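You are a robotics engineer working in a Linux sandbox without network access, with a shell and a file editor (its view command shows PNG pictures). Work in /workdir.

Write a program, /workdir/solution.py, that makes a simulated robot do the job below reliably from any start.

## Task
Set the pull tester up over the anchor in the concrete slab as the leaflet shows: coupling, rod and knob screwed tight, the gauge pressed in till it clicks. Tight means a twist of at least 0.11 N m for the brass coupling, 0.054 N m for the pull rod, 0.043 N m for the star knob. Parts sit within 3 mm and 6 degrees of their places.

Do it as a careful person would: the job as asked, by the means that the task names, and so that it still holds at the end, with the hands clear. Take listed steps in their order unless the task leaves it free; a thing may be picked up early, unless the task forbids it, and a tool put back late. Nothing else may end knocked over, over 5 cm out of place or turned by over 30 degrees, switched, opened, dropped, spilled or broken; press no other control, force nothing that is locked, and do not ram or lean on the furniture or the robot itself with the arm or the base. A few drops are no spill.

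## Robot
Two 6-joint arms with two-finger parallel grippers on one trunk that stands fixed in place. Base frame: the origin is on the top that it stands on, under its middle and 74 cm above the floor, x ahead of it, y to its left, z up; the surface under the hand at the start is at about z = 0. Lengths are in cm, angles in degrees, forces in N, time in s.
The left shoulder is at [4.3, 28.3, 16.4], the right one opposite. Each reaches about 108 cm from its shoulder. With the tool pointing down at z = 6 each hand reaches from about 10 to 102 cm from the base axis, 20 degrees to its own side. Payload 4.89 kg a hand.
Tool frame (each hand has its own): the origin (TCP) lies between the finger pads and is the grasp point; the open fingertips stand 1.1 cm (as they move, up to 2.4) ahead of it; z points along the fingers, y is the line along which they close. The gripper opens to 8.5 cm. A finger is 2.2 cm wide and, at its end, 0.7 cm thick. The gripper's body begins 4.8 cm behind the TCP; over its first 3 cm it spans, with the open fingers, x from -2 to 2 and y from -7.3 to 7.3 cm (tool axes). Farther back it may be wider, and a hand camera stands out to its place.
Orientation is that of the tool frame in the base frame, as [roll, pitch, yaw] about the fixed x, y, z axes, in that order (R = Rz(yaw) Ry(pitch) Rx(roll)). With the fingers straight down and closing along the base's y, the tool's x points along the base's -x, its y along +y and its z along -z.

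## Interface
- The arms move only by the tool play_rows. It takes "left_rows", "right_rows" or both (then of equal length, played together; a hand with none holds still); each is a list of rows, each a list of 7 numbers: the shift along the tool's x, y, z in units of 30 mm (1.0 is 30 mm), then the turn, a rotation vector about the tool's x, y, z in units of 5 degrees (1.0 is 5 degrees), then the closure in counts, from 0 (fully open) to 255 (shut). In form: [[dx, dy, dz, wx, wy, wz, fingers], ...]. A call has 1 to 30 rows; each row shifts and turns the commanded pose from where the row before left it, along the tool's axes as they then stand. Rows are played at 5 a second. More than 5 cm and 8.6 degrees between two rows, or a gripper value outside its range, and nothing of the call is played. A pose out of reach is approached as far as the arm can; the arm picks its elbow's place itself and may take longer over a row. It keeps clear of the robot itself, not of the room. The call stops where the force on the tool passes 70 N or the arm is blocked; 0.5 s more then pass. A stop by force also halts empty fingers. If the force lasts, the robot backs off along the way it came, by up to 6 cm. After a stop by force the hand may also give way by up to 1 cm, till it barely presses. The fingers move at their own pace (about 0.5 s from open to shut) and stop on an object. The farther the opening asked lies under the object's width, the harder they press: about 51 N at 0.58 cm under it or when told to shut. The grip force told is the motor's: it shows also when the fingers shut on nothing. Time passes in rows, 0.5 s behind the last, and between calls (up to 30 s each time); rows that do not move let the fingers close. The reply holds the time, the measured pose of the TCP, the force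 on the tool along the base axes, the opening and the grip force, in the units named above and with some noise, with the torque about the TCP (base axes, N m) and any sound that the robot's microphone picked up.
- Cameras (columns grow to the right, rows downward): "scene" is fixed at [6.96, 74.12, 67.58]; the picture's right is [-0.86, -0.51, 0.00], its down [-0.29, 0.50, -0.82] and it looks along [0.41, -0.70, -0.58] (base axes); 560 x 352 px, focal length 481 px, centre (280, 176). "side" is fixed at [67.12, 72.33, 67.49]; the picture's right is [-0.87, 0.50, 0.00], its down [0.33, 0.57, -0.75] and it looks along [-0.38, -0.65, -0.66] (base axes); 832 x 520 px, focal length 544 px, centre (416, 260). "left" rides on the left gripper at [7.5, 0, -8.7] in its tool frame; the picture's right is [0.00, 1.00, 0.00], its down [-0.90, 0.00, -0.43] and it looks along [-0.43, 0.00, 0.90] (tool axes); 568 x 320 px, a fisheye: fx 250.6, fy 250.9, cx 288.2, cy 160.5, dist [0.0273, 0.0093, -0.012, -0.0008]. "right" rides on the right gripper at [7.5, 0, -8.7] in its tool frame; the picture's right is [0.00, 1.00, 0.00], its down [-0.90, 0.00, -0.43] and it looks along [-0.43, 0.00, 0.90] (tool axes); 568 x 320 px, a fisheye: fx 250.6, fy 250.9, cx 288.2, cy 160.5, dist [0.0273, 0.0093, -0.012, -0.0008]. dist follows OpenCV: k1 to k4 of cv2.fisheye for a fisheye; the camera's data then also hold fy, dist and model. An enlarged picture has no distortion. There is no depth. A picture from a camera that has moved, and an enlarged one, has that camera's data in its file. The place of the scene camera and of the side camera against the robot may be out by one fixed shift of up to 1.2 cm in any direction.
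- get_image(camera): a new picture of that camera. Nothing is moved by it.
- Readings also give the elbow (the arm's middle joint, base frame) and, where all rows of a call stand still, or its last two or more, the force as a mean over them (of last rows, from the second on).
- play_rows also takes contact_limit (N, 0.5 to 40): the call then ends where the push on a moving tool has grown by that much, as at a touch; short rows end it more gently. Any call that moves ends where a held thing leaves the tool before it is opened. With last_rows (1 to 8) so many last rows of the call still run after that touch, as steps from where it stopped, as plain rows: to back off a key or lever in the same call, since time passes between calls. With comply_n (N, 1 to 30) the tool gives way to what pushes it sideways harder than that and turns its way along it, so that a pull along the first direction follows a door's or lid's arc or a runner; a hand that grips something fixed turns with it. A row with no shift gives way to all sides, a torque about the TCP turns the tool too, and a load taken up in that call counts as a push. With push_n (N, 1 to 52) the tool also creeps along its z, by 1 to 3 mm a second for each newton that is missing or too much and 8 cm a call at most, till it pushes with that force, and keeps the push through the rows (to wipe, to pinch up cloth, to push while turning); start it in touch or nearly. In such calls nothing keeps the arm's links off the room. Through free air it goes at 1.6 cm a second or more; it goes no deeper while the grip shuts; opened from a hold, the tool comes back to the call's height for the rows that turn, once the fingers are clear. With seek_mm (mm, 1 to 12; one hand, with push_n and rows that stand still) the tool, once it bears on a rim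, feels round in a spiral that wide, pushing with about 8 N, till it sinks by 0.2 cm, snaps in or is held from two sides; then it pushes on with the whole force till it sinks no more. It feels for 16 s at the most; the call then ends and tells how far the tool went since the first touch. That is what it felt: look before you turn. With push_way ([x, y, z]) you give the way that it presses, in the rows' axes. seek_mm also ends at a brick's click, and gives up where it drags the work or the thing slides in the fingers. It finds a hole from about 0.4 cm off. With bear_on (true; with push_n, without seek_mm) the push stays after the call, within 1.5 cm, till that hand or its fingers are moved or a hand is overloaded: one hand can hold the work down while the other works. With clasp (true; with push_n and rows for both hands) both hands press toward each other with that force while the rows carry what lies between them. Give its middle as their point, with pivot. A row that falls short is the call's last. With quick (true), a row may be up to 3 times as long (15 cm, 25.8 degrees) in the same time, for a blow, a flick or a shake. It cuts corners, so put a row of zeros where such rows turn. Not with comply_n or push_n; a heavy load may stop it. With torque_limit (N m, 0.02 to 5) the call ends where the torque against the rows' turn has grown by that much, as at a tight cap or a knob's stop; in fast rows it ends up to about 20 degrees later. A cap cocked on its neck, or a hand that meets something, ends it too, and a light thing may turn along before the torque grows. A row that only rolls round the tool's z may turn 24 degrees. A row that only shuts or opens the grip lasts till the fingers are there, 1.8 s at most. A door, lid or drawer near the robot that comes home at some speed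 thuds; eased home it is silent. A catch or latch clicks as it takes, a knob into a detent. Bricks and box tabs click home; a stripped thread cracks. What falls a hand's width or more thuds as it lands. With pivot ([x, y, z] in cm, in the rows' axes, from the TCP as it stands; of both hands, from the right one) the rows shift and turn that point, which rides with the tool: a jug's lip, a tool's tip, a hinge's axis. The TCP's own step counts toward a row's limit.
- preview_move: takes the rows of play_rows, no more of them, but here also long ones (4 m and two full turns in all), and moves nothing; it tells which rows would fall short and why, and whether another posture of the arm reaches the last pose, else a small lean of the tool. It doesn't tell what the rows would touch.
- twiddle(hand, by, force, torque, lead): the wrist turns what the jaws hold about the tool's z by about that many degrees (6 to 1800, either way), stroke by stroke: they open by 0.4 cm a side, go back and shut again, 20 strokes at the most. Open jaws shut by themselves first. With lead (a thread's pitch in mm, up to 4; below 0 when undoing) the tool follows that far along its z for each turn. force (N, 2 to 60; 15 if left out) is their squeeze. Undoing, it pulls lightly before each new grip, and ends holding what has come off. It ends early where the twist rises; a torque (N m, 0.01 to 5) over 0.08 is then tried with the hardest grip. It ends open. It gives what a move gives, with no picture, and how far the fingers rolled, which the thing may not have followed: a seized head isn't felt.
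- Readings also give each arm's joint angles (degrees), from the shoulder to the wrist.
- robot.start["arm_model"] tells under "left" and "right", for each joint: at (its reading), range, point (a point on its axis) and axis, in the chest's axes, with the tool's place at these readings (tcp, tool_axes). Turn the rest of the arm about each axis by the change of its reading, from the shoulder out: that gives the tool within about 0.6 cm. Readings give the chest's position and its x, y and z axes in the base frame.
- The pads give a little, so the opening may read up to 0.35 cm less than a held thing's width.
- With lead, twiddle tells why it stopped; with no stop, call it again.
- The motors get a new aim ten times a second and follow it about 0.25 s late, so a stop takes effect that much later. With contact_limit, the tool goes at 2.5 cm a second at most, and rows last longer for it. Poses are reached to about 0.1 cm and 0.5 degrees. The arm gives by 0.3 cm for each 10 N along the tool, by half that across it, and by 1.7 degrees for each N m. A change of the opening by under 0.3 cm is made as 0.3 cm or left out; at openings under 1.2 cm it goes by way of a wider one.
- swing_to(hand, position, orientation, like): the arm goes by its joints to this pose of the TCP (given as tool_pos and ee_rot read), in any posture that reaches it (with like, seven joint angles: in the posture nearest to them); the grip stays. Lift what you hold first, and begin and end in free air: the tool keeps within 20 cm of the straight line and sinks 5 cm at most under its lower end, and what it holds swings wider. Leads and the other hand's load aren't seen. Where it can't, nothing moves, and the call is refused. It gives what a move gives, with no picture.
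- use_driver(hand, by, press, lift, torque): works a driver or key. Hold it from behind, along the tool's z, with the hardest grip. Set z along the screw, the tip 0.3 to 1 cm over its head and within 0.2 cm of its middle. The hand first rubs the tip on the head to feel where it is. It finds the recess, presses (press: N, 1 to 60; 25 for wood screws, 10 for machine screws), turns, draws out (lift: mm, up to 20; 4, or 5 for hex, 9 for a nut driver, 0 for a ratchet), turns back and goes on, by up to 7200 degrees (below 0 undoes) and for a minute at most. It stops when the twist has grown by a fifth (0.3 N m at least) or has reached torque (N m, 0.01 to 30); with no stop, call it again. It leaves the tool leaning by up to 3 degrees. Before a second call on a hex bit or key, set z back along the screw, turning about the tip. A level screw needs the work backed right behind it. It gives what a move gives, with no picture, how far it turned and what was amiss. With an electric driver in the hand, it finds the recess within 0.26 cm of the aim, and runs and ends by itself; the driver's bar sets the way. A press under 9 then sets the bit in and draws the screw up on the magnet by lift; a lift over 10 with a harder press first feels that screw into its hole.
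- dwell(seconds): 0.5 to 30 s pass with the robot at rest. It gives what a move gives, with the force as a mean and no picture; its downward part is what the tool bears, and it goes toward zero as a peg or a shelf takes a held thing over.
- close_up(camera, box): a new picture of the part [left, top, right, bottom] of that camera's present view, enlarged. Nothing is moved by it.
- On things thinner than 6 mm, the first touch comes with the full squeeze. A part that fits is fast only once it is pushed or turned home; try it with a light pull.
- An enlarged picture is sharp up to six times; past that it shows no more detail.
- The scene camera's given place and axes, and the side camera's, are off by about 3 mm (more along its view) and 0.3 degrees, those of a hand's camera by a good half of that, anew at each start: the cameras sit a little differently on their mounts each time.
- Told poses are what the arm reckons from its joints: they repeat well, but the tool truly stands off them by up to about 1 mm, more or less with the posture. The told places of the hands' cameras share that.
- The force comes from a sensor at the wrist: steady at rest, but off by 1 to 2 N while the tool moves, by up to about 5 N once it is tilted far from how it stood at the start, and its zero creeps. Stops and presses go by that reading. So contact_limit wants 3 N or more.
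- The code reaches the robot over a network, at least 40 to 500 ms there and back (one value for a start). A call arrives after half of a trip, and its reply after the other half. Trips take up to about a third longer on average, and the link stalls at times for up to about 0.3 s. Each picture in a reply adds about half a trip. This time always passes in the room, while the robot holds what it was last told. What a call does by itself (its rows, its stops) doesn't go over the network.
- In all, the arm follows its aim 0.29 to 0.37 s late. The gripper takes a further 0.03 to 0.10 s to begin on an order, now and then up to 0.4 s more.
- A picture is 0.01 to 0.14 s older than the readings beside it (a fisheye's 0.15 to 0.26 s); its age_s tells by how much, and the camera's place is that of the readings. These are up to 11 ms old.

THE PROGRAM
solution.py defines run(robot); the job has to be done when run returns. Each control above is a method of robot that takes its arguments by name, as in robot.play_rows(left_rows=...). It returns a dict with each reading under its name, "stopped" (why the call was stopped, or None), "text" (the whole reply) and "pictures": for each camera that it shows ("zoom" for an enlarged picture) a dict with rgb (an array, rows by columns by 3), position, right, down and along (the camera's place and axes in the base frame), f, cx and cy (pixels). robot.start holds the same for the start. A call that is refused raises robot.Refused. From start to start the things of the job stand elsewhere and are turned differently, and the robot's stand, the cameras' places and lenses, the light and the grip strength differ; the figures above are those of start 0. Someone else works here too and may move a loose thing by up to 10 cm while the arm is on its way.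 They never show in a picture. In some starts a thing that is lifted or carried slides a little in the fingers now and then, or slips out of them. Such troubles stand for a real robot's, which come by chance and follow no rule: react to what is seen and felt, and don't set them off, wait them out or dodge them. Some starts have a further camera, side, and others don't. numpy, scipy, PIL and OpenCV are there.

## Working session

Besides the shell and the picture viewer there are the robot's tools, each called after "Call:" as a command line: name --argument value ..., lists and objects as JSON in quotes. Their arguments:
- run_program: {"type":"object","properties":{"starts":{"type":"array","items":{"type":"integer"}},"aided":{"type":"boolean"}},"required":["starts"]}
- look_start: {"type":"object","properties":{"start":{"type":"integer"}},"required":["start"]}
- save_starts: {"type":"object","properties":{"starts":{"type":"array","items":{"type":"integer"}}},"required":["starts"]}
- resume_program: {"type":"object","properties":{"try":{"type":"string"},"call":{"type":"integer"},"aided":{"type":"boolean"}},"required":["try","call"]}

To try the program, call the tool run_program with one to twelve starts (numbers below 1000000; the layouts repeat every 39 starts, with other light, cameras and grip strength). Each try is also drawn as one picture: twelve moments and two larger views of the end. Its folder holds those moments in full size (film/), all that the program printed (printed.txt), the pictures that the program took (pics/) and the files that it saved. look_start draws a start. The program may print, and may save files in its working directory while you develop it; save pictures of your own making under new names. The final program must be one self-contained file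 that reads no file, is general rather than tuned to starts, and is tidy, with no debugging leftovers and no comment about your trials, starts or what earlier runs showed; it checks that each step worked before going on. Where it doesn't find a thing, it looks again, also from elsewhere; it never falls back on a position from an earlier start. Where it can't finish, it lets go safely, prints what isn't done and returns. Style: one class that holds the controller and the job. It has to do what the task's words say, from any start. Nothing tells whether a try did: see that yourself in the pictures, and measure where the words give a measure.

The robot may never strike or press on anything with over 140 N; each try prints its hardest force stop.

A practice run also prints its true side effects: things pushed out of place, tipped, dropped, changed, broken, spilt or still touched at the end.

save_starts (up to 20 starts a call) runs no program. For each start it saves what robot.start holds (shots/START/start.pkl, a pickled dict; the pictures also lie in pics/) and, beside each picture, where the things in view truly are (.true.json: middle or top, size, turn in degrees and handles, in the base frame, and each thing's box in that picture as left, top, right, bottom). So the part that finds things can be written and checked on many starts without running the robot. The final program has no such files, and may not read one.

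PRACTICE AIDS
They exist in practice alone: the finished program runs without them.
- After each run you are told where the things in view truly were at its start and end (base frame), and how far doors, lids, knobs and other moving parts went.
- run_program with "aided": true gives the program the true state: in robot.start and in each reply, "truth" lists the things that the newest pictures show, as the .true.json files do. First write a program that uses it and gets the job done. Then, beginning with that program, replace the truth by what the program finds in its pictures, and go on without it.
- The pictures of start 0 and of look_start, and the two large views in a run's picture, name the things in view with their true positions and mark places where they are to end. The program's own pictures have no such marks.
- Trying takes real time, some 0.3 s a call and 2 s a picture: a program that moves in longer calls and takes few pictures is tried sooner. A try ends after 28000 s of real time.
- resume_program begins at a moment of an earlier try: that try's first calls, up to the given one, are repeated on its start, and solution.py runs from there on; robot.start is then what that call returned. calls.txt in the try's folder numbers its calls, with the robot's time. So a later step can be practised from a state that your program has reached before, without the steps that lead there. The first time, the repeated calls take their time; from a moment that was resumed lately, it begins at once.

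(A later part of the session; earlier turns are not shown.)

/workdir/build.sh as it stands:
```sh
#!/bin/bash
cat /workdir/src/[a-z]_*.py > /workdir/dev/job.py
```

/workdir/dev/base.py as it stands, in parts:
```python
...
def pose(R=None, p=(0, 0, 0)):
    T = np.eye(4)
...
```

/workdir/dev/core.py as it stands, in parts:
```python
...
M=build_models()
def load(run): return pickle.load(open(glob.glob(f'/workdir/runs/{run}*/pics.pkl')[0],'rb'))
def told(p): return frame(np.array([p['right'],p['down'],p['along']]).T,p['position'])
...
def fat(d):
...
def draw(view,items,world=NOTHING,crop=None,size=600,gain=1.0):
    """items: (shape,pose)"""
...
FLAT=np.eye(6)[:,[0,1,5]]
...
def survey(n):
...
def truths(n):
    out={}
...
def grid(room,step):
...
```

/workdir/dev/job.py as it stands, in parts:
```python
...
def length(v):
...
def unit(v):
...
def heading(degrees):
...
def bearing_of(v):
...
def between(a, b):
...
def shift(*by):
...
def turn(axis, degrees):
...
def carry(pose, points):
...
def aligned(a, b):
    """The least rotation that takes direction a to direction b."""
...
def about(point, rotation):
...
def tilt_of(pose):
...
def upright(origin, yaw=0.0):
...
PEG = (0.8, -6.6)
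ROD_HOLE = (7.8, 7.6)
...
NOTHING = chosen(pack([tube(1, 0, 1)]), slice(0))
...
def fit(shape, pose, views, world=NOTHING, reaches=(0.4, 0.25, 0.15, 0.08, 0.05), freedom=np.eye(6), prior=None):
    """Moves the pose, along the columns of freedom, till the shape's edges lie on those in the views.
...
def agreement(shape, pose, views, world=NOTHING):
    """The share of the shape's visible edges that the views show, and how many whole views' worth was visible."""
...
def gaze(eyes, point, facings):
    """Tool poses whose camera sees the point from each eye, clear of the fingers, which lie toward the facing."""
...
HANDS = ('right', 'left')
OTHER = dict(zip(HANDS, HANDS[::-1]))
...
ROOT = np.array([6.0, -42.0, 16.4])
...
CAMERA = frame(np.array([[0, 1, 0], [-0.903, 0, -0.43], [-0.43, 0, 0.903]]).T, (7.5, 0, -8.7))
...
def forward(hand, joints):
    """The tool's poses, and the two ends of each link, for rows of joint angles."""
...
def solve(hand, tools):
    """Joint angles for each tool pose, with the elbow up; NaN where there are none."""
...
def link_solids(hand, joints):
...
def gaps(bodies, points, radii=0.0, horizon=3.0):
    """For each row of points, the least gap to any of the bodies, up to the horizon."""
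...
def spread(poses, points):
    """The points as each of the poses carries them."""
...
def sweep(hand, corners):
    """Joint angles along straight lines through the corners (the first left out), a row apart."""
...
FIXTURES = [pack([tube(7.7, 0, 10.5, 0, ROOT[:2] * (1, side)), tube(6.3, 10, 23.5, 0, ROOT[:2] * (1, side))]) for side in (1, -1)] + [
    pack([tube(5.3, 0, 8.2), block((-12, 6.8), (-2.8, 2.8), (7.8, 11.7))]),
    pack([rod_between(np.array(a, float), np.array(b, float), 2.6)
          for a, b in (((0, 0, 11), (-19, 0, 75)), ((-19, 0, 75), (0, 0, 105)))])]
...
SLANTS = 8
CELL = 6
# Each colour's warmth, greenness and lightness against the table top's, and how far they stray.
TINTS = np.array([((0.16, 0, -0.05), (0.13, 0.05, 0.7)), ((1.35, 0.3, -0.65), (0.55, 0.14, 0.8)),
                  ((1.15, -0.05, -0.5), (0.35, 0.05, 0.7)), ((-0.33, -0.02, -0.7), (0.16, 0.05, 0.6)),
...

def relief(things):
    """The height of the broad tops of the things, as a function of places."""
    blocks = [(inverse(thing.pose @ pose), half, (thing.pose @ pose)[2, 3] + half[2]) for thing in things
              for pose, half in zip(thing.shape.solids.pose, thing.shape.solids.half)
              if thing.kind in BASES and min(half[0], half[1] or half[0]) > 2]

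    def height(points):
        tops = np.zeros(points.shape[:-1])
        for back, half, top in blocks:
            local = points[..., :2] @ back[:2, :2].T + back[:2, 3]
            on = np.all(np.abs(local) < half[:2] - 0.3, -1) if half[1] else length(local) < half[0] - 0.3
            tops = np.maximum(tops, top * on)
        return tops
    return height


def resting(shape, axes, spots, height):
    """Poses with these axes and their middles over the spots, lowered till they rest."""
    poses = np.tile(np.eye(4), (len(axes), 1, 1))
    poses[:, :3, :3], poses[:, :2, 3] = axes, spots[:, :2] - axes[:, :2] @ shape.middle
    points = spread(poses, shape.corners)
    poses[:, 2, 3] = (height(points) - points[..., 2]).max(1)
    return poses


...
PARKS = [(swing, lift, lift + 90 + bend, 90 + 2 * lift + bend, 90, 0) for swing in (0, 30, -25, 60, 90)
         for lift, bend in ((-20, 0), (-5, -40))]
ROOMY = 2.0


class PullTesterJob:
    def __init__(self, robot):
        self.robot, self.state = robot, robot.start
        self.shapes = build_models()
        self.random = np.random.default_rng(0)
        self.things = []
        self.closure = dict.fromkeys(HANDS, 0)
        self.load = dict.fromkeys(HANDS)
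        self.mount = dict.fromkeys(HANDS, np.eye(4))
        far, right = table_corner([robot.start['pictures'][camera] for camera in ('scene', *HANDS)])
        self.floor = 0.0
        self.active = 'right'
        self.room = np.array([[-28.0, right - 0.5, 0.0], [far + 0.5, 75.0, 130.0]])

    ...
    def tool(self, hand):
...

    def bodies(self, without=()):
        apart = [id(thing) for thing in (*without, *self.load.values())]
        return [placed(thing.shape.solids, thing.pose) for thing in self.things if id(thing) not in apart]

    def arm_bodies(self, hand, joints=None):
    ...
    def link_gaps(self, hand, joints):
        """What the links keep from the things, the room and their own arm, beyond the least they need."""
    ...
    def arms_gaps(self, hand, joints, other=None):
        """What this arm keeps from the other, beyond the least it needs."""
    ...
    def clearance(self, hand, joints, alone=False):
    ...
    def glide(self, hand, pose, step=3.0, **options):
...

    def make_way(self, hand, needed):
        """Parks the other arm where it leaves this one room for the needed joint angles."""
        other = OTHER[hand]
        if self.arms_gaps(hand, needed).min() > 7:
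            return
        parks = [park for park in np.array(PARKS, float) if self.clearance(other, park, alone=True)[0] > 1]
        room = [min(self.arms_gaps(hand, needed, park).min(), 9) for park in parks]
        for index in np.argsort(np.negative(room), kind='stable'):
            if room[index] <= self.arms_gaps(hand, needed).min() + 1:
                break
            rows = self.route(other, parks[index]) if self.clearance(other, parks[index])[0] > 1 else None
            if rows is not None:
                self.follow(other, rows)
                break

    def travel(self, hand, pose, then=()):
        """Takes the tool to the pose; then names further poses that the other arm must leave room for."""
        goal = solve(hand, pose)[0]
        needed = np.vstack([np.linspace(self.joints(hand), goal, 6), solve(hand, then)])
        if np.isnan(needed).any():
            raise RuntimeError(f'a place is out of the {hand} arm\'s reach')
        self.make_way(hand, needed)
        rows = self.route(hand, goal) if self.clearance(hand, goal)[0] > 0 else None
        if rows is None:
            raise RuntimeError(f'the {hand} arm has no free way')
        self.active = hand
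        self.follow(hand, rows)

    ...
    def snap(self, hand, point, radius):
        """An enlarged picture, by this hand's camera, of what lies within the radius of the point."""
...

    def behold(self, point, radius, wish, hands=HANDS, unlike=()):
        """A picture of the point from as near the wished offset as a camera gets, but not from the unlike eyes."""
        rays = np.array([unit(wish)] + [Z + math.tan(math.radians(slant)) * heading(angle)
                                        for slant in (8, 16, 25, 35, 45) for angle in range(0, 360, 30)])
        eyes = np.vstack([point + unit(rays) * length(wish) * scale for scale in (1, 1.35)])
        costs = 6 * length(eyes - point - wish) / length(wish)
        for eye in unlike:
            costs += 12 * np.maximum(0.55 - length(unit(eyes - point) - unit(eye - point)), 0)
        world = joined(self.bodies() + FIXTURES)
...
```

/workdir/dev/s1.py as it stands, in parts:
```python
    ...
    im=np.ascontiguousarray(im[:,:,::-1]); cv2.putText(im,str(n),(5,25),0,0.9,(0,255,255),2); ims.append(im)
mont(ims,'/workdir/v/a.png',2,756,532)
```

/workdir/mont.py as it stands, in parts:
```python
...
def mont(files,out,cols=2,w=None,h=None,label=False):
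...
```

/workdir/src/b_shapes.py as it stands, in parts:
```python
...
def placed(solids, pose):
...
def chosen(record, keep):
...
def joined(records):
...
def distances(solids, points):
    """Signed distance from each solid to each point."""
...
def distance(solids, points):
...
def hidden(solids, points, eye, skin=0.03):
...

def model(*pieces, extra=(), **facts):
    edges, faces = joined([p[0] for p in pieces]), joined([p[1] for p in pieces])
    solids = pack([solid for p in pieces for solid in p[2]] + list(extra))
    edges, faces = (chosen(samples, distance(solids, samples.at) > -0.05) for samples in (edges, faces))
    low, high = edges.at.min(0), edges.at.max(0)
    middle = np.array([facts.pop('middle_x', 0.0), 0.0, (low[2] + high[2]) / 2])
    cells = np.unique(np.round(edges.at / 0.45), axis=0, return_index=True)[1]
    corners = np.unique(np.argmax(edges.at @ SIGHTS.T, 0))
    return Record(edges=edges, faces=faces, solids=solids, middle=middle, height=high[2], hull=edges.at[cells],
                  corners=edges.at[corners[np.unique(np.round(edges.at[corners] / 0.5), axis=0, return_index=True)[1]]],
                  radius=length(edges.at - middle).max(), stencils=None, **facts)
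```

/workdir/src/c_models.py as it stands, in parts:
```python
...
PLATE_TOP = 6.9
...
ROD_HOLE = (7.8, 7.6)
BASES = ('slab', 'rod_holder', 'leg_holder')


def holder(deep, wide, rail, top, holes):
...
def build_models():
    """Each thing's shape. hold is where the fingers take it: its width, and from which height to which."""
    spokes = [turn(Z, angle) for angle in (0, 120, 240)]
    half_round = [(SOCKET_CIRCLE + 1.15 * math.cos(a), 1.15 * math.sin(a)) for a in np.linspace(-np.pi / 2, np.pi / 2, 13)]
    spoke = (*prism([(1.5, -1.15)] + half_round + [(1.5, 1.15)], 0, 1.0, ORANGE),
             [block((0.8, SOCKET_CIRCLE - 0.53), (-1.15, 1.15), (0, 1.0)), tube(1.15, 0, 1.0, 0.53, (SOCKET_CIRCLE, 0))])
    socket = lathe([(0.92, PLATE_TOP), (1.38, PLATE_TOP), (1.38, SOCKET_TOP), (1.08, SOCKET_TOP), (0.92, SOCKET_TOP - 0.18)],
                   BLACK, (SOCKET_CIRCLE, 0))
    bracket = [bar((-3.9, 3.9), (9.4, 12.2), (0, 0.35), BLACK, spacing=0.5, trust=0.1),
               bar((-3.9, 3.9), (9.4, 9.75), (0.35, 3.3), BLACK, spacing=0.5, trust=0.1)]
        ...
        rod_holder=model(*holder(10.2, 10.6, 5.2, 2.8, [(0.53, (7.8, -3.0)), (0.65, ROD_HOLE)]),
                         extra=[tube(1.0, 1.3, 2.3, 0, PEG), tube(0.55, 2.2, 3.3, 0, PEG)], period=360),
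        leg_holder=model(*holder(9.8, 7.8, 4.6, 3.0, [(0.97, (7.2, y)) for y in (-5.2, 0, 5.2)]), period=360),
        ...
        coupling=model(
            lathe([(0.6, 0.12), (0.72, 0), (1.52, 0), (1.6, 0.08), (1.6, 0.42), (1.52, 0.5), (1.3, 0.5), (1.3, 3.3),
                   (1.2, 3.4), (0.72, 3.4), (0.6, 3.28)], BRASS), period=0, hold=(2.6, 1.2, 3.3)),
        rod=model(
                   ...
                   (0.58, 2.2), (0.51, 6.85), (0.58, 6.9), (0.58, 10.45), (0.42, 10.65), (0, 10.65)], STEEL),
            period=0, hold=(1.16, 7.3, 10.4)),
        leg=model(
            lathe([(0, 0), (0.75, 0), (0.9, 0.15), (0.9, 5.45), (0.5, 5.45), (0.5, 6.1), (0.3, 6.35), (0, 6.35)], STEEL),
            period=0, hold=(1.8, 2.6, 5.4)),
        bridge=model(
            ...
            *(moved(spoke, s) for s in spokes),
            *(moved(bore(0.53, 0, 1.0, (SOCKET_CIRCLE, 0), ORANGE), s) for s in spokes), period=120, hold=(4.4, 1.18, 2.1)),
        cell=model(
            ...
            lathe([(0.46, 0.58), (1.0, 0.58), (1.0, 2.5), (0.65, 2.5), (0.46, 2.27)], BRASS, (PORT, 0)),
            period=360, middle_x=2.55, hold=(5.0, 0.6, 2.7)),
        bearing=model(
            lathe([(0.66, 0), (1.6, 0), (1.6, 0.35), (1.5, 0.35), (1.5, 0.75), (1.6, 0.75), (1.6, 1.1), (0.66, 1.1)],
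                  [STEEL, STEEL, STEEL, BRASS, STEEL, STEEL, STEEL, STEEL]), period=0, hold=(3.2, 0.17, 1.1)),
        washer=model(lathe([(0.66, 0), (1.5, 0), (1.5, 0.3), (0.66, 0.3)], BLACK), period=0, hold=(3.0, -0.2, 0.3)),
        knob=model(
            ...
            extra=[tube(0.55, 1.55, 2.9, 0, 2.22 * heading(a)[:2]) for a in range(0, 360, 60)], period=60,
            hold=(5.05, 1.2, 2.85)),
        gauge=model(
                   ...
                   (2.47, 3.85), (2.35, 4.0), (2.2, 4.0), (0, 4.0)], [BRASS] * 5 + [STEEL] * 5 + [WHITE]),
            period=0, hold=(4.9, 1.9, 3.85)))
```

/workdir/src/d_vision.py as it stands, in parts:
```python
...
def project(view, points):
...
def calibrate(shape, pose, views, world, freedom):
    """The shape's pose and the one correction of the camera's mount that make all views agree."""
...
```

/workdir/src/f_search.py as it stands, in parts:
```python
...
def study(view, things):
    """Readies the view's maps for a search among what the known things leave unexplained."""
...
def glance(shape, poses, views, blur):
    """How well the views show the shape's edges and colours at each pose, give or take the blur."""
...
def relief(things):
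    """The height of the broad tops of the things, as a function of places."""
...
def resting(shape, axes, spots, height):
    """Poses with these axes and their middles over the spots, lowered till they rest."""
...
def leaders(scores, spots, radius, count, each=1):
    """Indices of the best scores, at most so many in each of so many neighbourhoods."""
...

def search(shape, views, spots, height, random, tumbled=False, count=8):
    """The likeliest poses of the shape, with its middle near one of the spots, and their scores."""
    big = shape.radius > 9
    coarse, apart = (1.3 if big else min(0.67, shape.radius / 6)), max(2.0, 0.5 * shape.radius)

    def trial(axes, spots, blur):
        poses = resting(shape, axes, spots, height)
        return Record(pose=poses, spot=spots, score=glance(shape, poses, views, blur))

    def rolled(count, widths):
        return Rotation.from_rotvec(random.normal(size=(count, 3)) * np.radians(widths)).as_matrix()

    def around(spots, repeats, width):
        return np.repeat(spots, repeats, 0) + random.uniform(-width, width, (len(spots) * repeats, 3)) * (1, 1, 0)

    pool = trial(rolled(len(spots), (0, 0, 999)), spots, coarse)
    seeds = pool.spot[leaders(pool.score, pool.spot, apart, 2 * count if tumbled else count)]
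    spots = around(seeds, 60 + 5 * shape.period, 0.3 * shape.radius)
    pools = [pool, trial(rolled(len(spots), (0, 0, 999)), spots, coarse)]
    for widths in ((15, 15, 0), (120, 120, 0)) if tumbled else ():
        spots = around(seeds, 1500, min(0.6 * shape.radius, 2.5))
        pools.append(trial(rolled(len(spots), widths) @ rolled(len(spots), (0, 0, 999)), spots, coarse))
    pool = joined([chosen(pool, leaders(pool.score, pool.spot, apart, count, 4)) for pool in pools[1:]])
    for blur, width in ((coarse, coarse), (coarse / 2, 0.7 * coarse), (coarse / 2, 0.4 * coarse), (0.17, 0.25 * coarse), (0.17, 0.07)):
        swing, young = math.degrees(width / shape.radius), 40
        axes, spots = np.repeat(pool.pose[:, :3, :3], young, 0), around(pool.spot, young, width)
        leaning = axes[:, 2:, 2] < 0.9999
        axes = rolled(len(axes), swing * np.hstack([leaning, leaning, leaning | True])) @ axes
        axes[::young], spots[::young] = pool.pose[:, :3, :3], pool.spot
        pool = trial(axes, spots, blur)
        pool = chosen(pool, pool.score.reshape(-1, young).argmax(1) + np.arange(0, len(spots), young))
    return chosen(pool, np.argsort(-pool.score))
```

```bash
cd /workdir && python3 - <<'EOF'
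p='/workdir/src/f_search.py'; s=open(p).read()
a=s.index("def search(")
s=s[:a]+'''def search(shape, views, spots, height, random, tumbled=False, count=8):
    """The likeliest poses of the shape, with its middle near one of the spots, and their scores."""
    coarse = 1.3 if shape.radius > 9 else min(0.67, shape.radius / 6)
    apart = max(2.0, 0.5 * shape.radius)

    def trial(axes, spots, blur):
        poses = resting(shape, axes, spots, height)
        return Record(pose=poses, spot=spots, score=glance(shape, poses, views, blur))

    def fittest(pool, young):
        return chosen(pool, pool.score.reshape(-1, young).argmax(1) + np.arange(0, len(pool.score), young))

    def rolled(count, widths):
        return Rotation.from_rotvec(random.normal(size=(count, 3)) * np.radians(widths)).as_matrix()

    def around(spots, repeats, width):
        return np.repeat(spots, repeats, 0) + random.uniform(-width, width, (len(spots) * repeats, 3)) * (1, 1, 0)

    def shaken(pool, blur, width, young=40):
        axes, spots = np.repeat(pool.pose[:, :3, :3], young, 0), around(pool.spot, young, width)
        free = (axes[:, 2:, 2] < 0.9999) | (Z > 0)
        axes = rolled(len(axes), math.degrees(width / shape.radius) * free) @ axes
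        axes[::young], spots[::young] = pool.pose[:, :3, :3], pool.spot
        return fittest(trial(axes, spots, blur), young)

    def spun(pool, blur):
        spins = np.array([turn(Z, angle) for angle in range(0, max(shape.period, 1), 5)])
        poses = (pool.pose[:, None] @ spins).reshape(-1, 4, 4)
        return fittest(trial(poses[:, :3, :3], spread(poses, shape.middle[None])[:, 0], blur), len(spins))

    first = trial(rolled(len(spots), (0, 0, 999)), spots, coarse)
    seeds, pools = spots[leaders(first.score, spots, apart, 2 * count)], []
    for lean, repeats in ((0, 60 + 3 * shape.period), (15, 1500), (120, 1500))[:3 if tumbled else 1]:
        spots = around(seeds, repeats, min((0.6 if lean else 0.3) * shape.radius, 2.5))
        pool = trial(rolled(len(spots), (lean, lean, 0)) @ rolled(len(spots), (0, 0, 999)), spots, coarse)
        pools.append(chosen(pool, leaders(pool.score, spots, apart, count, 4)))
    pool = shaken(shaken(joined(pools), coarse, coarse), coarse / 2, 0.7 * coarse)
    pool = spun(shaken(pool, coarse / 2, 0.4 * coarse), coarse / 2)
    pool = shaken(shaken(pool, 0.17, 0.25 * coarse), 0.17, 0.07)
    return chosen(pool, np.argsort(-pool.score))
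'''
open(p,'w').write(s)
EOF
./build.sh; cd dev; cat > s4.py <<'EOF'
from core import *
rnd=np.random.default_rng(0)
def world(things): return joined([NOTHING]+[placed(t.shape.solids,t.pose) for t in things])
def prepare(n):
    views,D=survey(n); f=f'/workdir/v/cal{n}.pkl'
    if not os.path.exists(f):
        things=[Record(kind=k,shape=M[k],pose=P) for k,P in pickle.load(open(f'/workdir/v/big{n}.pkl','rb'))]
        things[0].pose=upright(things[0].pose[:3,3])
        h=max(HANDS,key=lambda h:sum(v.hand==h for v in views)); views=[v for v in views if v.hand==h]
        things[0].pose,mount=calibrate(M['slab'],things[0].pose,views,NOTHING,FLAT)
        for t in things[1:]: t.pose=fit(t.shape,t.pose,views,world([o for o in things if o is not t]),freedom=FLAT)
        pickle.dump((h,mount,[(t.kind,t.pose) for t in things]),open(f,'wb')); views,D=survey(n)
    h,mount,big=pickle.load(open(f,'rb'))
    for v in views:
        if v.hand==h: v.pose=v.told@mount
    return views,D,[Record(kind=k,shape=M[k],pose=P) for k,P in big]
if __name__=='__main__':
  for n in map(int,sys.argv[1:]):
    views,D,things=prepare(n); T=truths(n); t0=time.process_time(); out=f'{n}:'
    H=relief(things); G=grid(D['room'],0.7); G=G[distance(joined(FIXTURES+[placed(things[3].shape.solids,things[3].pose)]),G+Z)>0.5]
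    for k in ('bridge','cell','knob','gauge','coupling','rod','washer','bearing','leg','leg','leg'):
        for v in views: study(v,things)
        sh=M[k]
        if k in('rod','washer'):
            P=things[1].pose@shift(*((ROD_HOLE,1.8) if k=='rod' else (PEG,2.3))); things.append(Record(kind=k,shape=sh,pose=P)); out+=f" {k[:3]} {glance(sh,P[None],views,0.17)[0]:.2f}"; continue
        R=search(sh,views,G,H,rnd,True,5); P=R.pose[0]; c=carry(P,sh.middle+(1.35*X*0))
        far=length(R.spot-R.spot[0])>3
        tt=min([t for t in T if t.kind==k],key=lambda t:length(t.centre-c)); e=length(tt.centre-c)-(1.35 if k=='bridge' else 0)
        bad=abs(e)>0.5 or abs(tilt_of(P)-tt.tilt)>9 and not(k=='bearing' and abs(180-tilt_of(P)-tt.tilt)<9)
        out+=f" {k[:3]} {R.score[0]:.2f}/{R.score[far].max(initial=0):.2f}"+(f" <<e{e:.1f} t{tilt_of(P):.0f}/{tt.tilt}>>" if bad else '')
        things.append(Record(kind=k,shape=sh,pose=P))
    print(out,round(time.process_time()-t0),flush=True)
    pickle.dump([(t.kind,t.pose) for t in things],open(f'/workdir/v/all{n}.pkl','wb'))
EOF
export OMP_NUM_THREADS=1 OPENBLAS_NUM_THREADS=1; (python3 s4.py 0 1 2 3 4 5 6 7 8 9 > /tmp/o1 2>&1 &) ; python3 s4.py 10 11 12 13 14 15 16 17 18 19 > /tmp/o2 2>&1; sleep 8; cat /tmp/o1 /tmp/o2
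```

```text
0: bri 0.48/0.24 cel 0.50/0.27 kno 0.54/0.17 gau 0.53/0.33 cou 0.56/0.28 rod 0.33 was 0.58 bea 0.59/0.37 leg 0.52/0.51 leg 0.50/0.49 leg 0.49/0.38 21
1: bri 0.52/0.26 cel 0.53/0.25 kno 0.54/0.30 gau 0.50/0.38 cou 0.55/0.30 rod 0.30 was 0.59 bea 0.62/0.38 leg 0.41/0.41 leg 0.42/0.41 <<e11.2 t96/0>> leg 0.41/0.40 17
2: bri 0.50/0.17 cel 0.50/0.38 kno 0.52/0.24 gau 0.56/0.23 cou 0.42/0.26 rod 0.30 was 0.56 bea 0.61/0.24 <<e0.2 t9/0>> leg 0.38/0.37 <<e18.8 t93/0>> leg 0.36/0.36 leg 0.36/0.35 17
3: bri 0.54/0.25 cel 0.53/0.36 kno 0.59/0.26 gau 0.53/0.36 cou 0.58/0.27 rod 0.21 was 0.32 bea 0.61/0.36 leg 0.47/0.45 leg 0.45/0.44 leg 0.44/0.38 17
4: bri 0.47/0.19 cel 0.52/0.23 <<e0.1 t180/0>> kno 0.52/0.33 gau 0.54/0.33 cou 0.56/0.25 rod 0.33 was 0.58 bea 0.58/0.34 leg 0.40/0.38 <<e13.3 t97/0>> leg 0.39/0.38 leg 0.38/0.37 17
5: bri 0.55/0.18 cel 0.56/0.17 kno 0.52/0.26 gau 0.59/0.29 cou 0.55/0.29 rod 0.35 was 0.60 bea 0.64/0.27 leg 0.47/0.45 leg 0.51/0.42 leg 0.43/0.34 17
6: bri 0.52/0.21 cel 0.52/0.19 kno 0.55/0.17 gau 0.55/0.25 cou 0.53/0.28 rod 0.32 was 0.53 bea 0.62/0.29 <<e0.3 t12/0>> leg 0.42/0.42 leg 0.42/0.40 <<e13.3 t97/0>> leg 0.41/0.39 17
7: bri 0.51/0.20 cel 0.57/0.29 kno 0.56/0.23 gau 0.43/0.23 cou 0.55/0.29 rod 0.33 was 0.56 bea 0.65/0.25 leg 0.40/0.40 leg 0.40/0.38 leg 0.39/0.28 18
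8: bri 0.48/0.17 cel 0.49/0.22 kno 0.54/0.22 gau 0.63/0.22 cou 0.49/0.30 rod 0.28 was 0.53 bea 0.57/0.23 <<e0.3 t14/0>> leg 0.43/0.37 leg 0.37/0.37 leg 0.37/0.25 18
9: bri 0.53/0.24 cel 0.53/0.20 kno 0.56/0.20 gau 0.52/0.22 cou 0.53/0.27 rod 0.32 was 0.54 bea 0.58/0.23 leg 0.43/0.42 leg 0.43/0.41 leg 0.39/0.27 19
10: bri 0.53/0.23 cel 0.50/0.21 <<e0.2 t176/0>> kno 0.59/0.27 gau 0.58/0.24 cou 0.48/0.28 rod 0.32 was 0.55 bea 0.60/0.31 leg 0.46/0.41 leg 0.41/0.38 leg 0.40/0.38 <<e7.9 t101/0>> 20
11: bri 0.47/0.16 cel 0.52/0.22 kno 0.54/0.23 gau 0.42/0.37 cou 0.45/0.26 rod 0.29 was 0.53 bea 0.60/0.36 leg 0.44/0.41 <<e7.9 t103/0>> leg 0.41/0.40 <<e20.7 t96/0>> leg 0.42/0.41 17
12: bri 0.53/0.22 cel 0.56/0.24 kno 0.59/0.26 gau 0.60/0.38 cou 0.58/0.32 rod 0.37 was 0.59 bea 0.65/0.36 <<e0.3 t14/0>> leg 0.47/0.40 leg 0.40/0.40 <<e14.4 t103/0>> leg 0.40/0.39 17
13: bri 0.53/0.20 cel 0.55/0.27 <<e0.1 t180/0>> kno 0.52/0.25 gau 0.55/0.25 cou 0.58/0.26 rod 0.34 was 0.62 bea 0.52/0.32 <<e0.4 t14/36>> leg 0.49/0.45 leg 0.46/0.44 leg 0.44/0.26 18
14: bri 0.53/0.17 cel 0.53/0.24 kno 0.57/0.15 gau 0.58/0.37 cou 0.35/0.31 <<e0.3 t80/96>> rod 0.33 was 0.58 bea 0.60/0.34 <<e0.3 t14/0>> leg 0.42/0.42 leg 0.40/0.40 <<e10.5 t98/0>> leg 0.37/0.37 <<e12.7 t92/0>> 17
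15: bri 0.43/0.26 cel 0.46/0.36 kno 0.53/0.28 gau 0.47/0.36 cou 0.51/0.22 rod 0.30 was 0.52 bea 0.59/0.33 leg 0.34/0.33 leg 0.35/0.34 <<e6.0 t92/0>> leg 0.34/0.28 17
16: bri 0.47/0.19 cel 0.51/0.25 <<e0.1 t172/7>> kno 0.53/0.23 gau 0.51/0.37 cou 0.56/0.26 rod 0.31 was 0.56 bea 0.57/0.33 leg 0.46/0.42 leg 0.42/0.39 leg 0.38/0.38 <<e16.8 t96/0>> 17
17: bri 0.44/0.19 <<e0.1 t0/10>> cel 0.55/0.24 kno 0.48/0.29 gau 0.59/0.24 cou 0.56/0.25 rod 0.32 was 0.57 bea 0.59/0.33 <<e0.2 t10/0>> leg 0.44/0.40 leg 0.40/0.40 <<e9.9 t96/0>> leg 0.39/0.38 20
18: bri 0.50/0.27 cel 0.50/0.25 kno 0.56/0.29 gau 0.56/0.38 cou 0.56/0.27 rod 0.35 was 0.60 bea 0.52/0.30 leg 0.50/0.46 leg 0.45/0.45 leg 0.44/0.42 <<e16.4 t96/0>> 17
19: bri 0.50/0.30 cel 0.51/0.29 kno 0.46/0.26 gau 0.51/0.34 cou 0.53/0.34 rod 0.32 was 0.56 bea 0.63/0.38 leg 0.47/0.46 <<e11.0 t94/0>> leg 0.46/0.42 leg 0.42/0.42 17
```

```bash
cd /workdir/dev && cat > s5.py <<'EOF'
from s4 import *
ims=[]
for n in (1,2,4,6,10,11,12,14,15,16,17,19):
    views,D,_=prepare(n); T=truths(n)
    for k,P in pickle.load(open(f'/workdir/v/all{n}.pkl','rb')):
        c=carry(P,M[k].middle)
        if k=='leg' and min(length(t.centre-c) for t in T if t.kind==k)>1:
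            v=min(views,key=lambda v:length(project(v,c)[0]-v.centre)); im=draw(v,[(M[k],P)],crop=(c,7),size=250); cv2.putText(im,str(n),(3,15),0,0.6,(0,255,255)); ims.append(im)
mont(ims,'/workdir/v/a.png',5,250,250)
EOF
python3 s5.py
```

```text
(no output)
```

View /workdir/v/a.png

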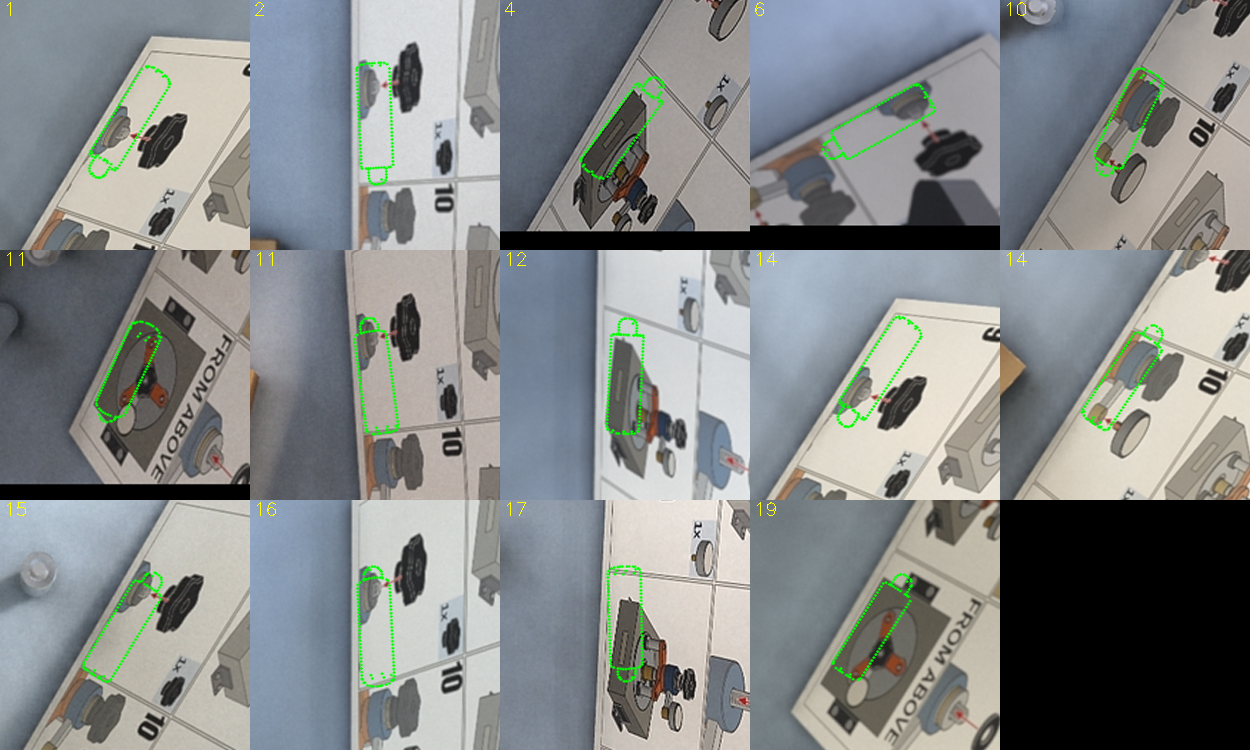

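```bash
cd /workdir && python3 - <<'EOF'
import re
p='src/f_search.py'; s=open(p).read()
a=s.index("def relief("); b=s.index("def resting(")
s=s[:a]+'''def relief(things):
    """The height that a part can lie at, as a function of places; where none can lie, it is out of all sight."""
    tops = [(shift(ROOT * (1, side, 0)), (7.7, 0), SKY) for side in (1, -1)] + [(np.eye(4), (5.3, 0), SKY)]
    for thing in things:
        if thing.kind == 'leaflet':
            tops.append((thing.pose, (9.9, 21.2), SKY))
        elif thing.kind in BASES:
            solids = placed(thing.shape.solids, thing.pose)
            tops += [(pose, half, pose[2, 3] + half[2]) for pose, half in zip(solids.pose, solids.half)
                     if min(half[0], half[1] or half[0]) > 2]

    def height(points):
        found = np.zeros(points.shape[:-1])
        for pose, half, top in tops:
            x, y = np.moveaxis(np.abs((points[..., :2] - pose[:2, 3]) @ pose[:2, :2]), -1, 0)
            found = np.maximum(found, top * ((x < half[0] - 0.3) & (y < half[1] - 0.3) if half[1]
                                             else np.hypot(x, y) < half[0] - 0.3))
        return found
    return height


'''+s[b:]
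s=s.replace("CELL = 6\n","CELL = 6\nSKY = 500.0\n")
open(p,'w').write(s)

p='src/c_models.py'; s=open(p).read()
s=s.replace('''"""Each thing's shape. hold is where the fingers take it: its width, and from which height to which."""''',
'''"""Each thing's shape. It looks the same every period degrees (0: all round), and lies on its side tilted by side.

    holds are the bands that the fingers can take: width, from which height to which, and at which turns."""
    every = range(0, 360, 15)''')
s=s.replace("period=0, hold=(2.6, 1.2, 3.3))","period=0, side=96, holds=[(2.6, 0.6, 3.3, every)])")
s=s.replace("period=0, hold=(1.16, 7.3, 10.4))","period=0, side=93, holds=[(1.16, 6.9, 10.4, every)])")
s=s.replace("period=0, hold=(1.8, 2.6, 5.4))","period=0, side=90, holds=[(1.8, 0.2, 5.4, every)])")
s=s.replace("period=120, hold=(4.4, 1.18, 2.1))","period=120, side=90,\n            holds=[(4.4, 1.0, 2.1, every)])")
s=s.replace("hold=(5.0, 0.6, 2.7))","side=90, holds=[(5.0, 0.1, 2.7, every)])")
s=s.replace("period=0, hold=(3.2, 0.17, 1.1))","period=0, side=90,\n            holds=[(3.2, 0, 1.1, every)])")
s=s.replace("period=0, hold=(3.0, -0.2, 0.3))","period=0, side=90,\n                     holds=[(3.0, 0, 0.3, every)])")
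s=s.replace("hold=(5.05, 1.2, 2.85))","side=90, holds=[(5.05, 1.6, 2.85, range(0, 360, 60)), (5.6, 1.6, 2.85, range(30, 360, 60))])")
s=s.replace("period=0, hold=(4.9, 1.9, 3.85))","period=0, side=90, holds=[(4.94, 2.2, 3.85, every)])")
open(p,'w').write(s)

p='src/b_shapes.py'; s=open(p).read()
s=s.replace("stencils=None, **facts)","stencils=None, grasps=None, **facts)")
open(p,'w').write(s)

p='src/m_motion.py'; s=open(p).read()
a=s.index("    def behold(")
s=s[:a]+'''    def behold(self, point, radius, away, slant, hands=HANDS, unlike=(), facing=None, thing=None):
        """A picture of the point from about that far away and that slant, and not from where the unlike ones are."""
        rays = np.array([Z] + [unit(Z + math.tan(math.radians(ring)) * heading(angle))
                               for ring in (9, 18, 27, 36, 46) for angle in range(0, 360, 30)])
        eyes = np.vstack([point + rays * away * scale for scale in (1, 1.35)])
        costs = np.repeat([0, 2.0], len(rays)) + np.tile(np.abs(np.degrees(np.arccos(rays[:, 2])) - slant) / 9, 2)
        for view in unlike:
            costs += 12 * np.maximum(0.65 - length(unit(eyes - point) - unit(view.pose[:3, 3] - point)), 0)
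        marks = carry(thing.pose, thing.shape.hull[::len(thing.shape.hull) // 16 + 1]) if thing else point[None]
        world = joined(self.bodies([thing]) + FIXTURES)
        world = world if thing else chosen(world, distances(world, marks)[:, 0] > 0.8)
        costs += 7 * np.array([hidden(world, marks, eye).mean() for eye in eyes])
        facings = np.tile([heading(angle) for angle in range(0, 360, 30)], (len(eyes), 1))
        eyes, costs = np.repeat(eyes, 12, 0), np.repeat(costs, 12)
        tools = gaze(eyes, point, facings)
        costs += 3 * (1 + tools[:, 2, 2]) + (0 if facing is None else 8 * (1 - facings @ facing))
        options = []
        for hand in hands:
            joints = solve(hand, tools)
            effort = costs + np.abs(joints - self.joints(hand)).max(1) / 70 + 1.5 * (hand != self.active)
            options += [(effort[i], hand, i, joints[i]) for i in np.nonzero(~np.isnan(effort))[0]]
        failures = 0
        for _, hand, index, joints in sorted(options, key=lambda option: option[:3]):
            if (hidden(chosen(link_solids(hand, joints), slice(4)), point[None], eyes[index], -1.5)[0]
                    or self.link_gaps(hand, joints)[0] < 1 or self.clearance(hand, joints, alone=True)[0] < ROOMY):
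                continue
            try:
                self.travel(hand, tools[index], sights=point[None])
                return self.snap(hand, point, radius)
            except RuntimeError:
                failures += 1
                if failures == 4:
                    break
        return None
'''
s=s.replace('''        return [placed(thing.shape.solids, thing.pose) for thing in self.things if id(thing) not in apart]
''','''        return [thing for thing in self.things if id(thing) not in apart and thing.pose is not None]

    def bodies(self, without=()):
        return [placed(thing.shape.solids, thing.pose) for thing in self.known(without)]

    def world(self, without=()):
        return joined([NOTHING, *self.bodies(without)])
''').replace('''    def bodies(self, without=()):
        apart''','''    def known(self, without=()):
        apart''')
s=s.replace('''    def make_way(self, hand, needed):
        """Parks the other arm where it leaves this one room for the needed joint angles."""
        other = OTHER[hand]
        if self.arms_gaps(hand, needed).min() > 7:
            return
        parks = [park for park in np.array(PARKS, float) if self.clearance(other, park, alone=True)[0] > 1]
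        room = [min(self.arms_gaps(hand, needed, park).min(), 9) for park in parks]
        for index in np.argsort(np.negative(room), kind='stable'):
            if room[index] <= self.arms_gaps(hand, needed).min() + 1:
                break
''','''    def make_way(self, hand, needed, sights):
        """Parks the other arm where it leaves this one room for the needed joint angles, and hides none of the sights."""
        other, eye = OTHER[hand], (forward(hand, needed[-1])[0][0] @ CAMERA)[:3, 3]

        def room(park):
            return min(self.arms_gaps(hand, needed, park).min(), 9) - 4 * hidden(link_solids(other, park), sights, eye, -2).any()

        now = room(self.joints(other))
        if now > 7:
            return
        parks = [park for park in np.array(PARKS, float) if self.clearance(other, park, alone=True)[0] > 1]
        rooms = [room(park) for park in parks]
        for index in np.argsort(np.negative(rooms), kind='stable'):
            if rooms[index] <= now + 1:
                break
''')
s=s.replace('''    def travel(self, hand, pose, then=()):''','''    def travel(self, hand, pose, then=(), sights=np.zeros((0, 3))):''').replace("self.make_way(hand, needed)","self.make_way(hand, needed, sights)")
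s=s.replace('''        self.things = []
''','''        self.things = [Record(kind=kind, shape=self.shapes[kind], pose=None, last=None, fast=False)
                       for kind in (*BASES, 'leaflet', *PARTS)]
        self.slab, self.rod_holder = self.things[:2]
        self.anchor = {}
''')
open(p,'w').write(s)
p='src/c_models.py'; s=open(p).read()
s=s.replace("BASES = ('slab', 'rod_holder', 'leg_holder')\n","BASES = ('slab', 'rod_holder', 'leg_holder')\nPARTS = ('bridge', 'cell', 'knob', 'gauge', 'coupling', 'rod', 'washer', 'bearing', 'leg', 'leg', 'leg')\n")
open(p,'w').write(s)
EOF
cat > src/n_finding.py <<'EOF'

    def views_of(self, thing, count=2, hands=HANDS):
        """Close pictures of the thing from different sides."""
        views = []
        for _ in range(count):
            view = self.behold(middle_of(thing), thing.shape.radius + 3, 21 + 0.5 * thing.shape.radius, 30, hands, views, thing=thing)
            views += [view] if view else []
        return views

    def wide_views(self, points, slant=0, unlike=()):
        views = [self.behold(point, 20, 46, slant, unlike=unlike) for point in points]
        return [view for view in views if view]

    # ------------------------------------------------------------------------------------- finding

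    def stations(self):
        """Points of the table over which a camera sees all of it, in the order of a sweep."""
        corner = np.array([self.room[1, 0], self.room[0, 1], 0.0])
        return [corner + (-back, left, 0) for row, left in enumerate(range(26, 99, 18))
                for back in (57, 41, 25)[::1 if row % 2 else -1]]

    def spots(self, step, near=None, within=0.0):
        """A grid over the table, or over the part of it within that distance of a point."""
        far, right = self.room[1, 0], self.room[0, 1]
        grid = np.stack(np.meshgrid(np.arange(far - 78, far - 1, step), np.arange(right + 2, right + 118, step), [0.0]), -1).reshape(-1, 3)
        return grid if near is None else grid[length(grid[:, :2] - near[:2]) < within]

    def candidates(self, thing, views, spots, count=5):
        """Poses at which the views may show the thing, the likeliest first, with their scores."""
        others, shape = self.known([thing]), thing.shape
        for view in views:
            study(view, others)
        found = search(shape, views, spots, relief(others), self.random, bool(shape.holds), count)
        found.score -= 0.02 * (found.pose[:, 2, 2] < -0.5) + (gaps(self.bodies([thing]), spread(found.pose, shape.hull)) < -0.55)
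        return chosen(found, np.argsort(-found.score))

    def survey(self):
        """Finds the slab, the holders, the leaflet and the parts, and how the hands' cameras truly sit."""
        for hand in HANDS:
            self.glide(hand, shift(0, 0, max(0, 36 - self.tool(hand)[2, 3])) @ self.tool(hand), 4, still=1)
        views = self.wide_views(self.stations())
        for thing in self.things[:4]:
            if not self.find_base(thing, views):
                views += self.wide_views(self.stations(), 18)
                if not self.find_base(thing, views):
                    raise RuntimeError(f'the {name_of(thing)} was not found')
        self.floor = OVER_PARTS
        for hand in sorted(HANDS, key=lambda hand: hand != self.active):
            self.calibrate_camera(hand)
        for view in views:
            view.pose, view.maps, view.known = view.told @ self.mount[view.hand], None, []
        for thing in self.things[1:4]:
            thing.pose = fit(thing.shape, thing.pose, views, self.world([thing]), freedom=FLAT)
        doubtful = []
        for thing in self.things[4:]:
            if thing.kind in BERTHS:
                thing.pose = self.rod_holder.pose @ BERTHS[thing.kind]
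                continue
            found = self.candidates(thing, views, self.spots(0.7))
            thing.pose = found.pose[0]
            doubtful += [thing] * bool(found.score[0] < 0.42)
        for thing in doubtful:
            self.find(thing, views)
        self.floor = 0.0

    def find_base(self, thing, views):
        spots = self.spots(2.0)
        found = self.candidates(thing, views, np.repeat(spots[distance(self.world([thing]), spots + Z) > 5], 6, 0), 4)
        if found.score[0] > 0.35:
            thing.pose = fit(thing.shape, found.pose[0], views, self.world([thing]), (0.8, 0.5, 0.3, 0.2, 0.1), FLAT)
        return found.score[0] > 0.35

    def calibrate_camera(self, hand):
        """Sees the slab from all round: that tells how this hand's camera sits, and where this arm has the anchor."""
        views, slab = [], self.slab
        for angle in (90, 0, 270, 180)[::1 if hand == 'right' else -1]:
            view = self.behold(carry(slab.pose, PLATE_TOP * Z), 9, 25, 27, (hand,), views, heading(angle))
            views += [view] if view else []
        if len(views) < 2:
            raise RuntimeError(f'the {hand} camera can not see the slab')
        slab.pose, self.mount[hand] = calibrate(slab.shape, slab.pose, views, self.world([slab]), FLAT)
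        self.anchor[hand] = slab.pose

    def best_fit(self, thing, poses, views):
        """The best of the fits that start from the poses, and its agreement with the views."""
        shape, world = thing.shape, self.world([thing])
        fits = [fit(shape, pose, views, world) for pose in poses]
        merits = [agreement(shape, pose, views, world)[0] - 0.04 * (pose[2, 2] < -0.5) for pose in fits]
        return fits[np.argmax(merits)], max(merits)

    def examine(self, thing):
        """Looks closely where the thing is thought to be; if it is about there, sets its pose and says so."""
        shape, centre = thing.shape, middle_of(thing)
        views = self.views_of(thing)
        if not views:
            return False
        pose, merit = self.best_fit(thing, [thing.pose, thing.pose @ about(shape.middle, turn(X, 180))], views)
        if merit < SURE:
            found = self.candidates(thing, views, self.spots(0.4, centre, 4), 2)
            pose, merit = self.best_fit(thing, [pose, *found.pose[:6]], views)
        if merit < SEEN:
            return False
        if thing.kind in REVERSIBLE and pose[2, 2] < 0:
            pose = pose @ about(shape.middle, turn(X, 180))
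        if tilt_of(pose) < 2.5:
            level = about(carry(pose, shape.middle), aligned(pose[:3, 2], Z)) @ pose
            pose = fit(shape, level, views, self.world([thing]), (0.1, 0.05), np.eye(6)[:, [0, 1, 2, 5]])
        thing.pose = pose
        return True

    def find(self, thing, views=()):
        """Makes sure of the thing's pose. Where it isn't, looks round that place, and then everywhere, twice."""
        if thing.pose is not None and self.examine(thing):
            return
        last = thing.last if thing.pose is None else middle_of(thing)
        nearby = [last * (1, 1, 0) + 8 * heading(angle) for angle in (0, 120, 240)]
        floor, self.floor, views = self.floor, OVER_PARTS, list(views)
        tried = []
        try:
            for points, slant, within in (([], 0, 999), (nearby, 9, 22), (self.stations(), 0, 999), (self.stations(), 27, 999)):
                thing.pose, thing.last = None, last
                views += self.wide_views(points, slant)
                if not views:
                    continue
                found = self.candidates(thing, views, self.spots(0.7, last, within))
                for index in leaders(found.score, found.spot, 3.0, 3):
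                    if found.score[index] > 0.25 and not any(length(found.spot[index] - spot) < 1 for spot in tried):
                        tried.append(found.spot[index])
                        thing.pose = found.pose[index]
                        if self.examine(thing):
                            return
            thing.pose = None
            raise RuntimeError(f'the {name_of(thing)} was not found')
        finally:
            self.floor = floor
EOF
python3 - <<'EOF'
p='/workdir/src/m_motion.py'; s=open(p).read()
s=s.replace("""ROOMY = 2.0

""","""ROOMY = 2.0
OVER_ALL, OVER_PARTS = 29.0, 12.0
SURE, SEEN = 0.62, 0.45
FLAT = np.eye(6)[:, [0, 1, 5]]
BERTHS = dict(rod=shift(ROD_HOLE, 1.8), washer=shift(PEG, 2.3))
REVERSIBLE = ('bearing', 'washer')


def middle_of(thing):
    return carry(thing.pose, thing.shape.middle)


def name_of(thing):
    return thing.kind.replace('_', ' ')

""").replace("self.floor = 0.0","self.floor = OVER_ALL")
open(p,'w').write(s)
p='/workdir/src/b_shapes.py'; s=open(p).read()
s=s.replace("def model(*pieces, extra=(), **facts):","def model(*pieces, extra=(), holds=(), **facts):").replace("stencils=None, grasps=None,","holds=holds, stencils=None, grasps=None,")
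open(p,'w').write(s)
EOF
cat > dev/debug.py <<'EOF'


import pickle as _pk, time as _tm, traceback as _tb, os as _os
np.set_printoptions(precision=2, suppress=True, linewidth=200)
_LOG = open('log.txt', 'w'); _V = []; _ST = {}
def _log(*a): print(*a, file=_LOG, flush=True)
def _slim(v): return {k: x for k, x in vars(v).items() if k not in ('light', 'maps', 'known', 'depth', 'levels')}
def _show(x):
    if isinstance(x, np.ndarray) and x.shape == (4, 4): return f'<{x[0,3]:.2f} {x[1,3]:.2f} {x[2,3]:.2f} t{tilt_of(x):.1f} y{bearing_of(x[:3,0]):.1f}>'
    if isinstance(x, Record): return getattr(x, 'kind', None) or ('view' if hasattr(x, 'rgb') else '{' + ' '.join(f'{k}={_show(v)}' for k, v in vars(x).items()) + '}')
    if isinstance(x, (list, tuple)): return '(' + ', '.join(map(_show, x[:3])) + (', ..)' if len(x) > 3 else ')')
    if isinstance(x, np.ndarray): return str(x) if x.size <= 6 else (_show(x[0]) + '..' if x.ndim == 3 else str(x.ravel()[:3]) + '..')
    if isinstance(x, float): return f'{x:.2f}'
    return str(x)[:70]
_D = [0]
def _wrap(name, enter=False):
    f = getattr(PullTesterJob, name, None)
    if f is None: return
    def g(self, *a, **k):
        head = '  ' * _D[0] + f"{self.state['time']:.0f} {name}({', '.join(map(_show, a[:2]))})"
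        if enter: _log(head)
        _D[0] += enter
        try: r = f(self, *a, **k)
        except RuntimeError as e:
            _log(head, '!!', e); raise
        finally: _D[0] -= enter
        th = [x for x in a if isinstance(x, Record) and hasattr(x, 'kind')]
        if not enter or r is not None: _log(head, '->', _show(r), _show(th[0].pose) if th and name in ('examine', 'calibrate_camera') else '')
        return r
    setattr(PullTesterJob, name, g)
_snap = PullTesterJob.snap
def _snap2(self, hand, point, radius):
    v = _snap(self, hand, point, radius); d = _slim(v)
    d['tag'] = ' '.join(f.name for f in _tb.extract_stack()[-6:-1] if f.name not in ('g', 'behold', '<listcomp>'))[-34:]
    d['things'] = [(t.kind, t.pose) for t in self.things]; d['load'] = self.load[hand] and (self.load[hand].kind, self.load[hand].grip); d['time'] = self.state['time']
    d['rgb'] = cv2.imencode('.png', v.rgb, [cv2.IMWRITE_PNG_COMPRESSION, 1])[1]
    _pk.dump(d, _VF); _VF.flush(); _V.append(1); _log('  ' * _D[0] + f'  [{len(_V)-1}] {hand[0]} {length(v.pose[:3,3]-point):.0f}cm {between(v.pose[:3,3]-point, Z):.0f}deg') if radius < 15 else None
    return v
_VF = open('views.pkl', 'wb'); PullTesterJob.snap = _snap2
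class _Spy:
    def __init__(self, robot): self.r, self.n = robot, 0
    def __getattr__(self, name):
        f = getattr(self.r, name)
        if not callable(f) or isinstance(f, type): return f
        def g(**k):
            s = f(**k); self.n += 1
            if name != 'close_up':
                h = k.get('hand') or ('left' if 'left_rows' in k else 'right'); o = {a: b for a, b in k.items() if not a.endswith('rows') and a != 'hand'}
                heard = [l for l in s['text'].split('\n') if 'heard' in l or 'sank' in l or 'felt' in l]
                if o or s['stopped'] or heard:
                    _log('  ' * _D[0] + f"  #{self.n} {name[:4]} {h[0]} {_show(o.get('push_way') and {**o, 'push_way': 1} or o)} p{np.array(s[h+'_tool_pos'])} F{np.array(s.get(h+'_mean force', s[h+'_force']))} w{s[h+'_width']} stop={str(s['stopped'])[:80]} {' '.join(heard)[:200]}")
            return s
        return g
for _n in ('find', 'examine', 'survey', 'pick', 'put', 'tighten', 'press_home', 'recover', 'install', 'seat', 'start_thread', 'review'): _wrap(_n, True)
for _n in ('candidates', 'best_fit', 'calibrate_camera', 'plan', 'check_grip', 'in_place', 'confirm'): _wrap(_n)
_run = run
def run(robot):
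    _run(_Spy(robot)); _log('calls done; cpu', round(_tm.process_time()))
EOF
cat >> dev/core.py <<'EOF'
def rundir(run): return sorted(glob.glob(f'/workdir/runs/{run}*'))[-1]
def shots(run):
    out=[]; f=open(rundir(run)+'/views.pkl','rb')
    while True:
        try: d=pickle.load(f)
        except EOFError: return out
        out.append(d)
def unpack(d): return fat(dict(d,rgb=cv2.imdecode(d['rgb'],1)))
EOF
cat > dev/show.py <<'EOF'
from core import *
# show.py RUN cols size idx... ; overlay with 'o' as last argument
S=shots(sys.argv[1]); cols,sz=int(sys.argv[2]),int(sys.argv[3]); over=sys.argv[-1]=='o'; ims=[]
for i in map(int,sys.argv[4:len(sys.argv)-over]):
    v=unpack(S[i]); nxt=next((d for d in S[i+1:] if any(a[1] is not b[1] and (a[1] is None or b[1] is None or not np.array_equal(a[1],b[1])) for a,b in zip(d['things'],S[i]['things']))),S[i])
    items=[(M[k],P) for k,P in nxt['things'] if P is not None and not(v.load and k==v.load[0])]+([(M[v.load[0]],v.tool@v.load[1])] if v.load else [])
    im=draw(v,items if over else [],joined([NOTHING]+[placed(s.solids,P) for s,P in items]),size=sz); cv2.putText(im,f"{i} {v.tag}",(4,14),0,0.45,(0,255,255),1); ims.append(im)
mont(ims,'/workdir/v/a.png',cols,sz,sz)
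EOF
cat > build.sh <<'EOF'
#!/bin/bash
cat /workdir/src/[a-z]_*.py > /workdir/dev/job.py
if [ "$1" == final ]; then cp /workdir/dev/job.py /workdir/solution.py; else cat /workdir/dev/job.py $1 /workdir/dev/debug.py > /workdir/solution.py; fi
EOF
cat > /tmp/t.py <<'EOF'

def run(robot):
    J=PullTesterJob(robot); J.survey()
    for t in J.things[4:]: J.find(t)
    _pk.dump([(t.kind,t.pose) for t in J.things]+[(h,J.anchor[h]) for h in HANDS]+[('m'+h,J.mount[h]) for h in HANDS],open('found.pkl','wb'))
EOF
./build.sh /tmp/t.py; python3 -c "import sys; sys.path.insert(0,'dev'); import core"
```

```text
(no output)
```

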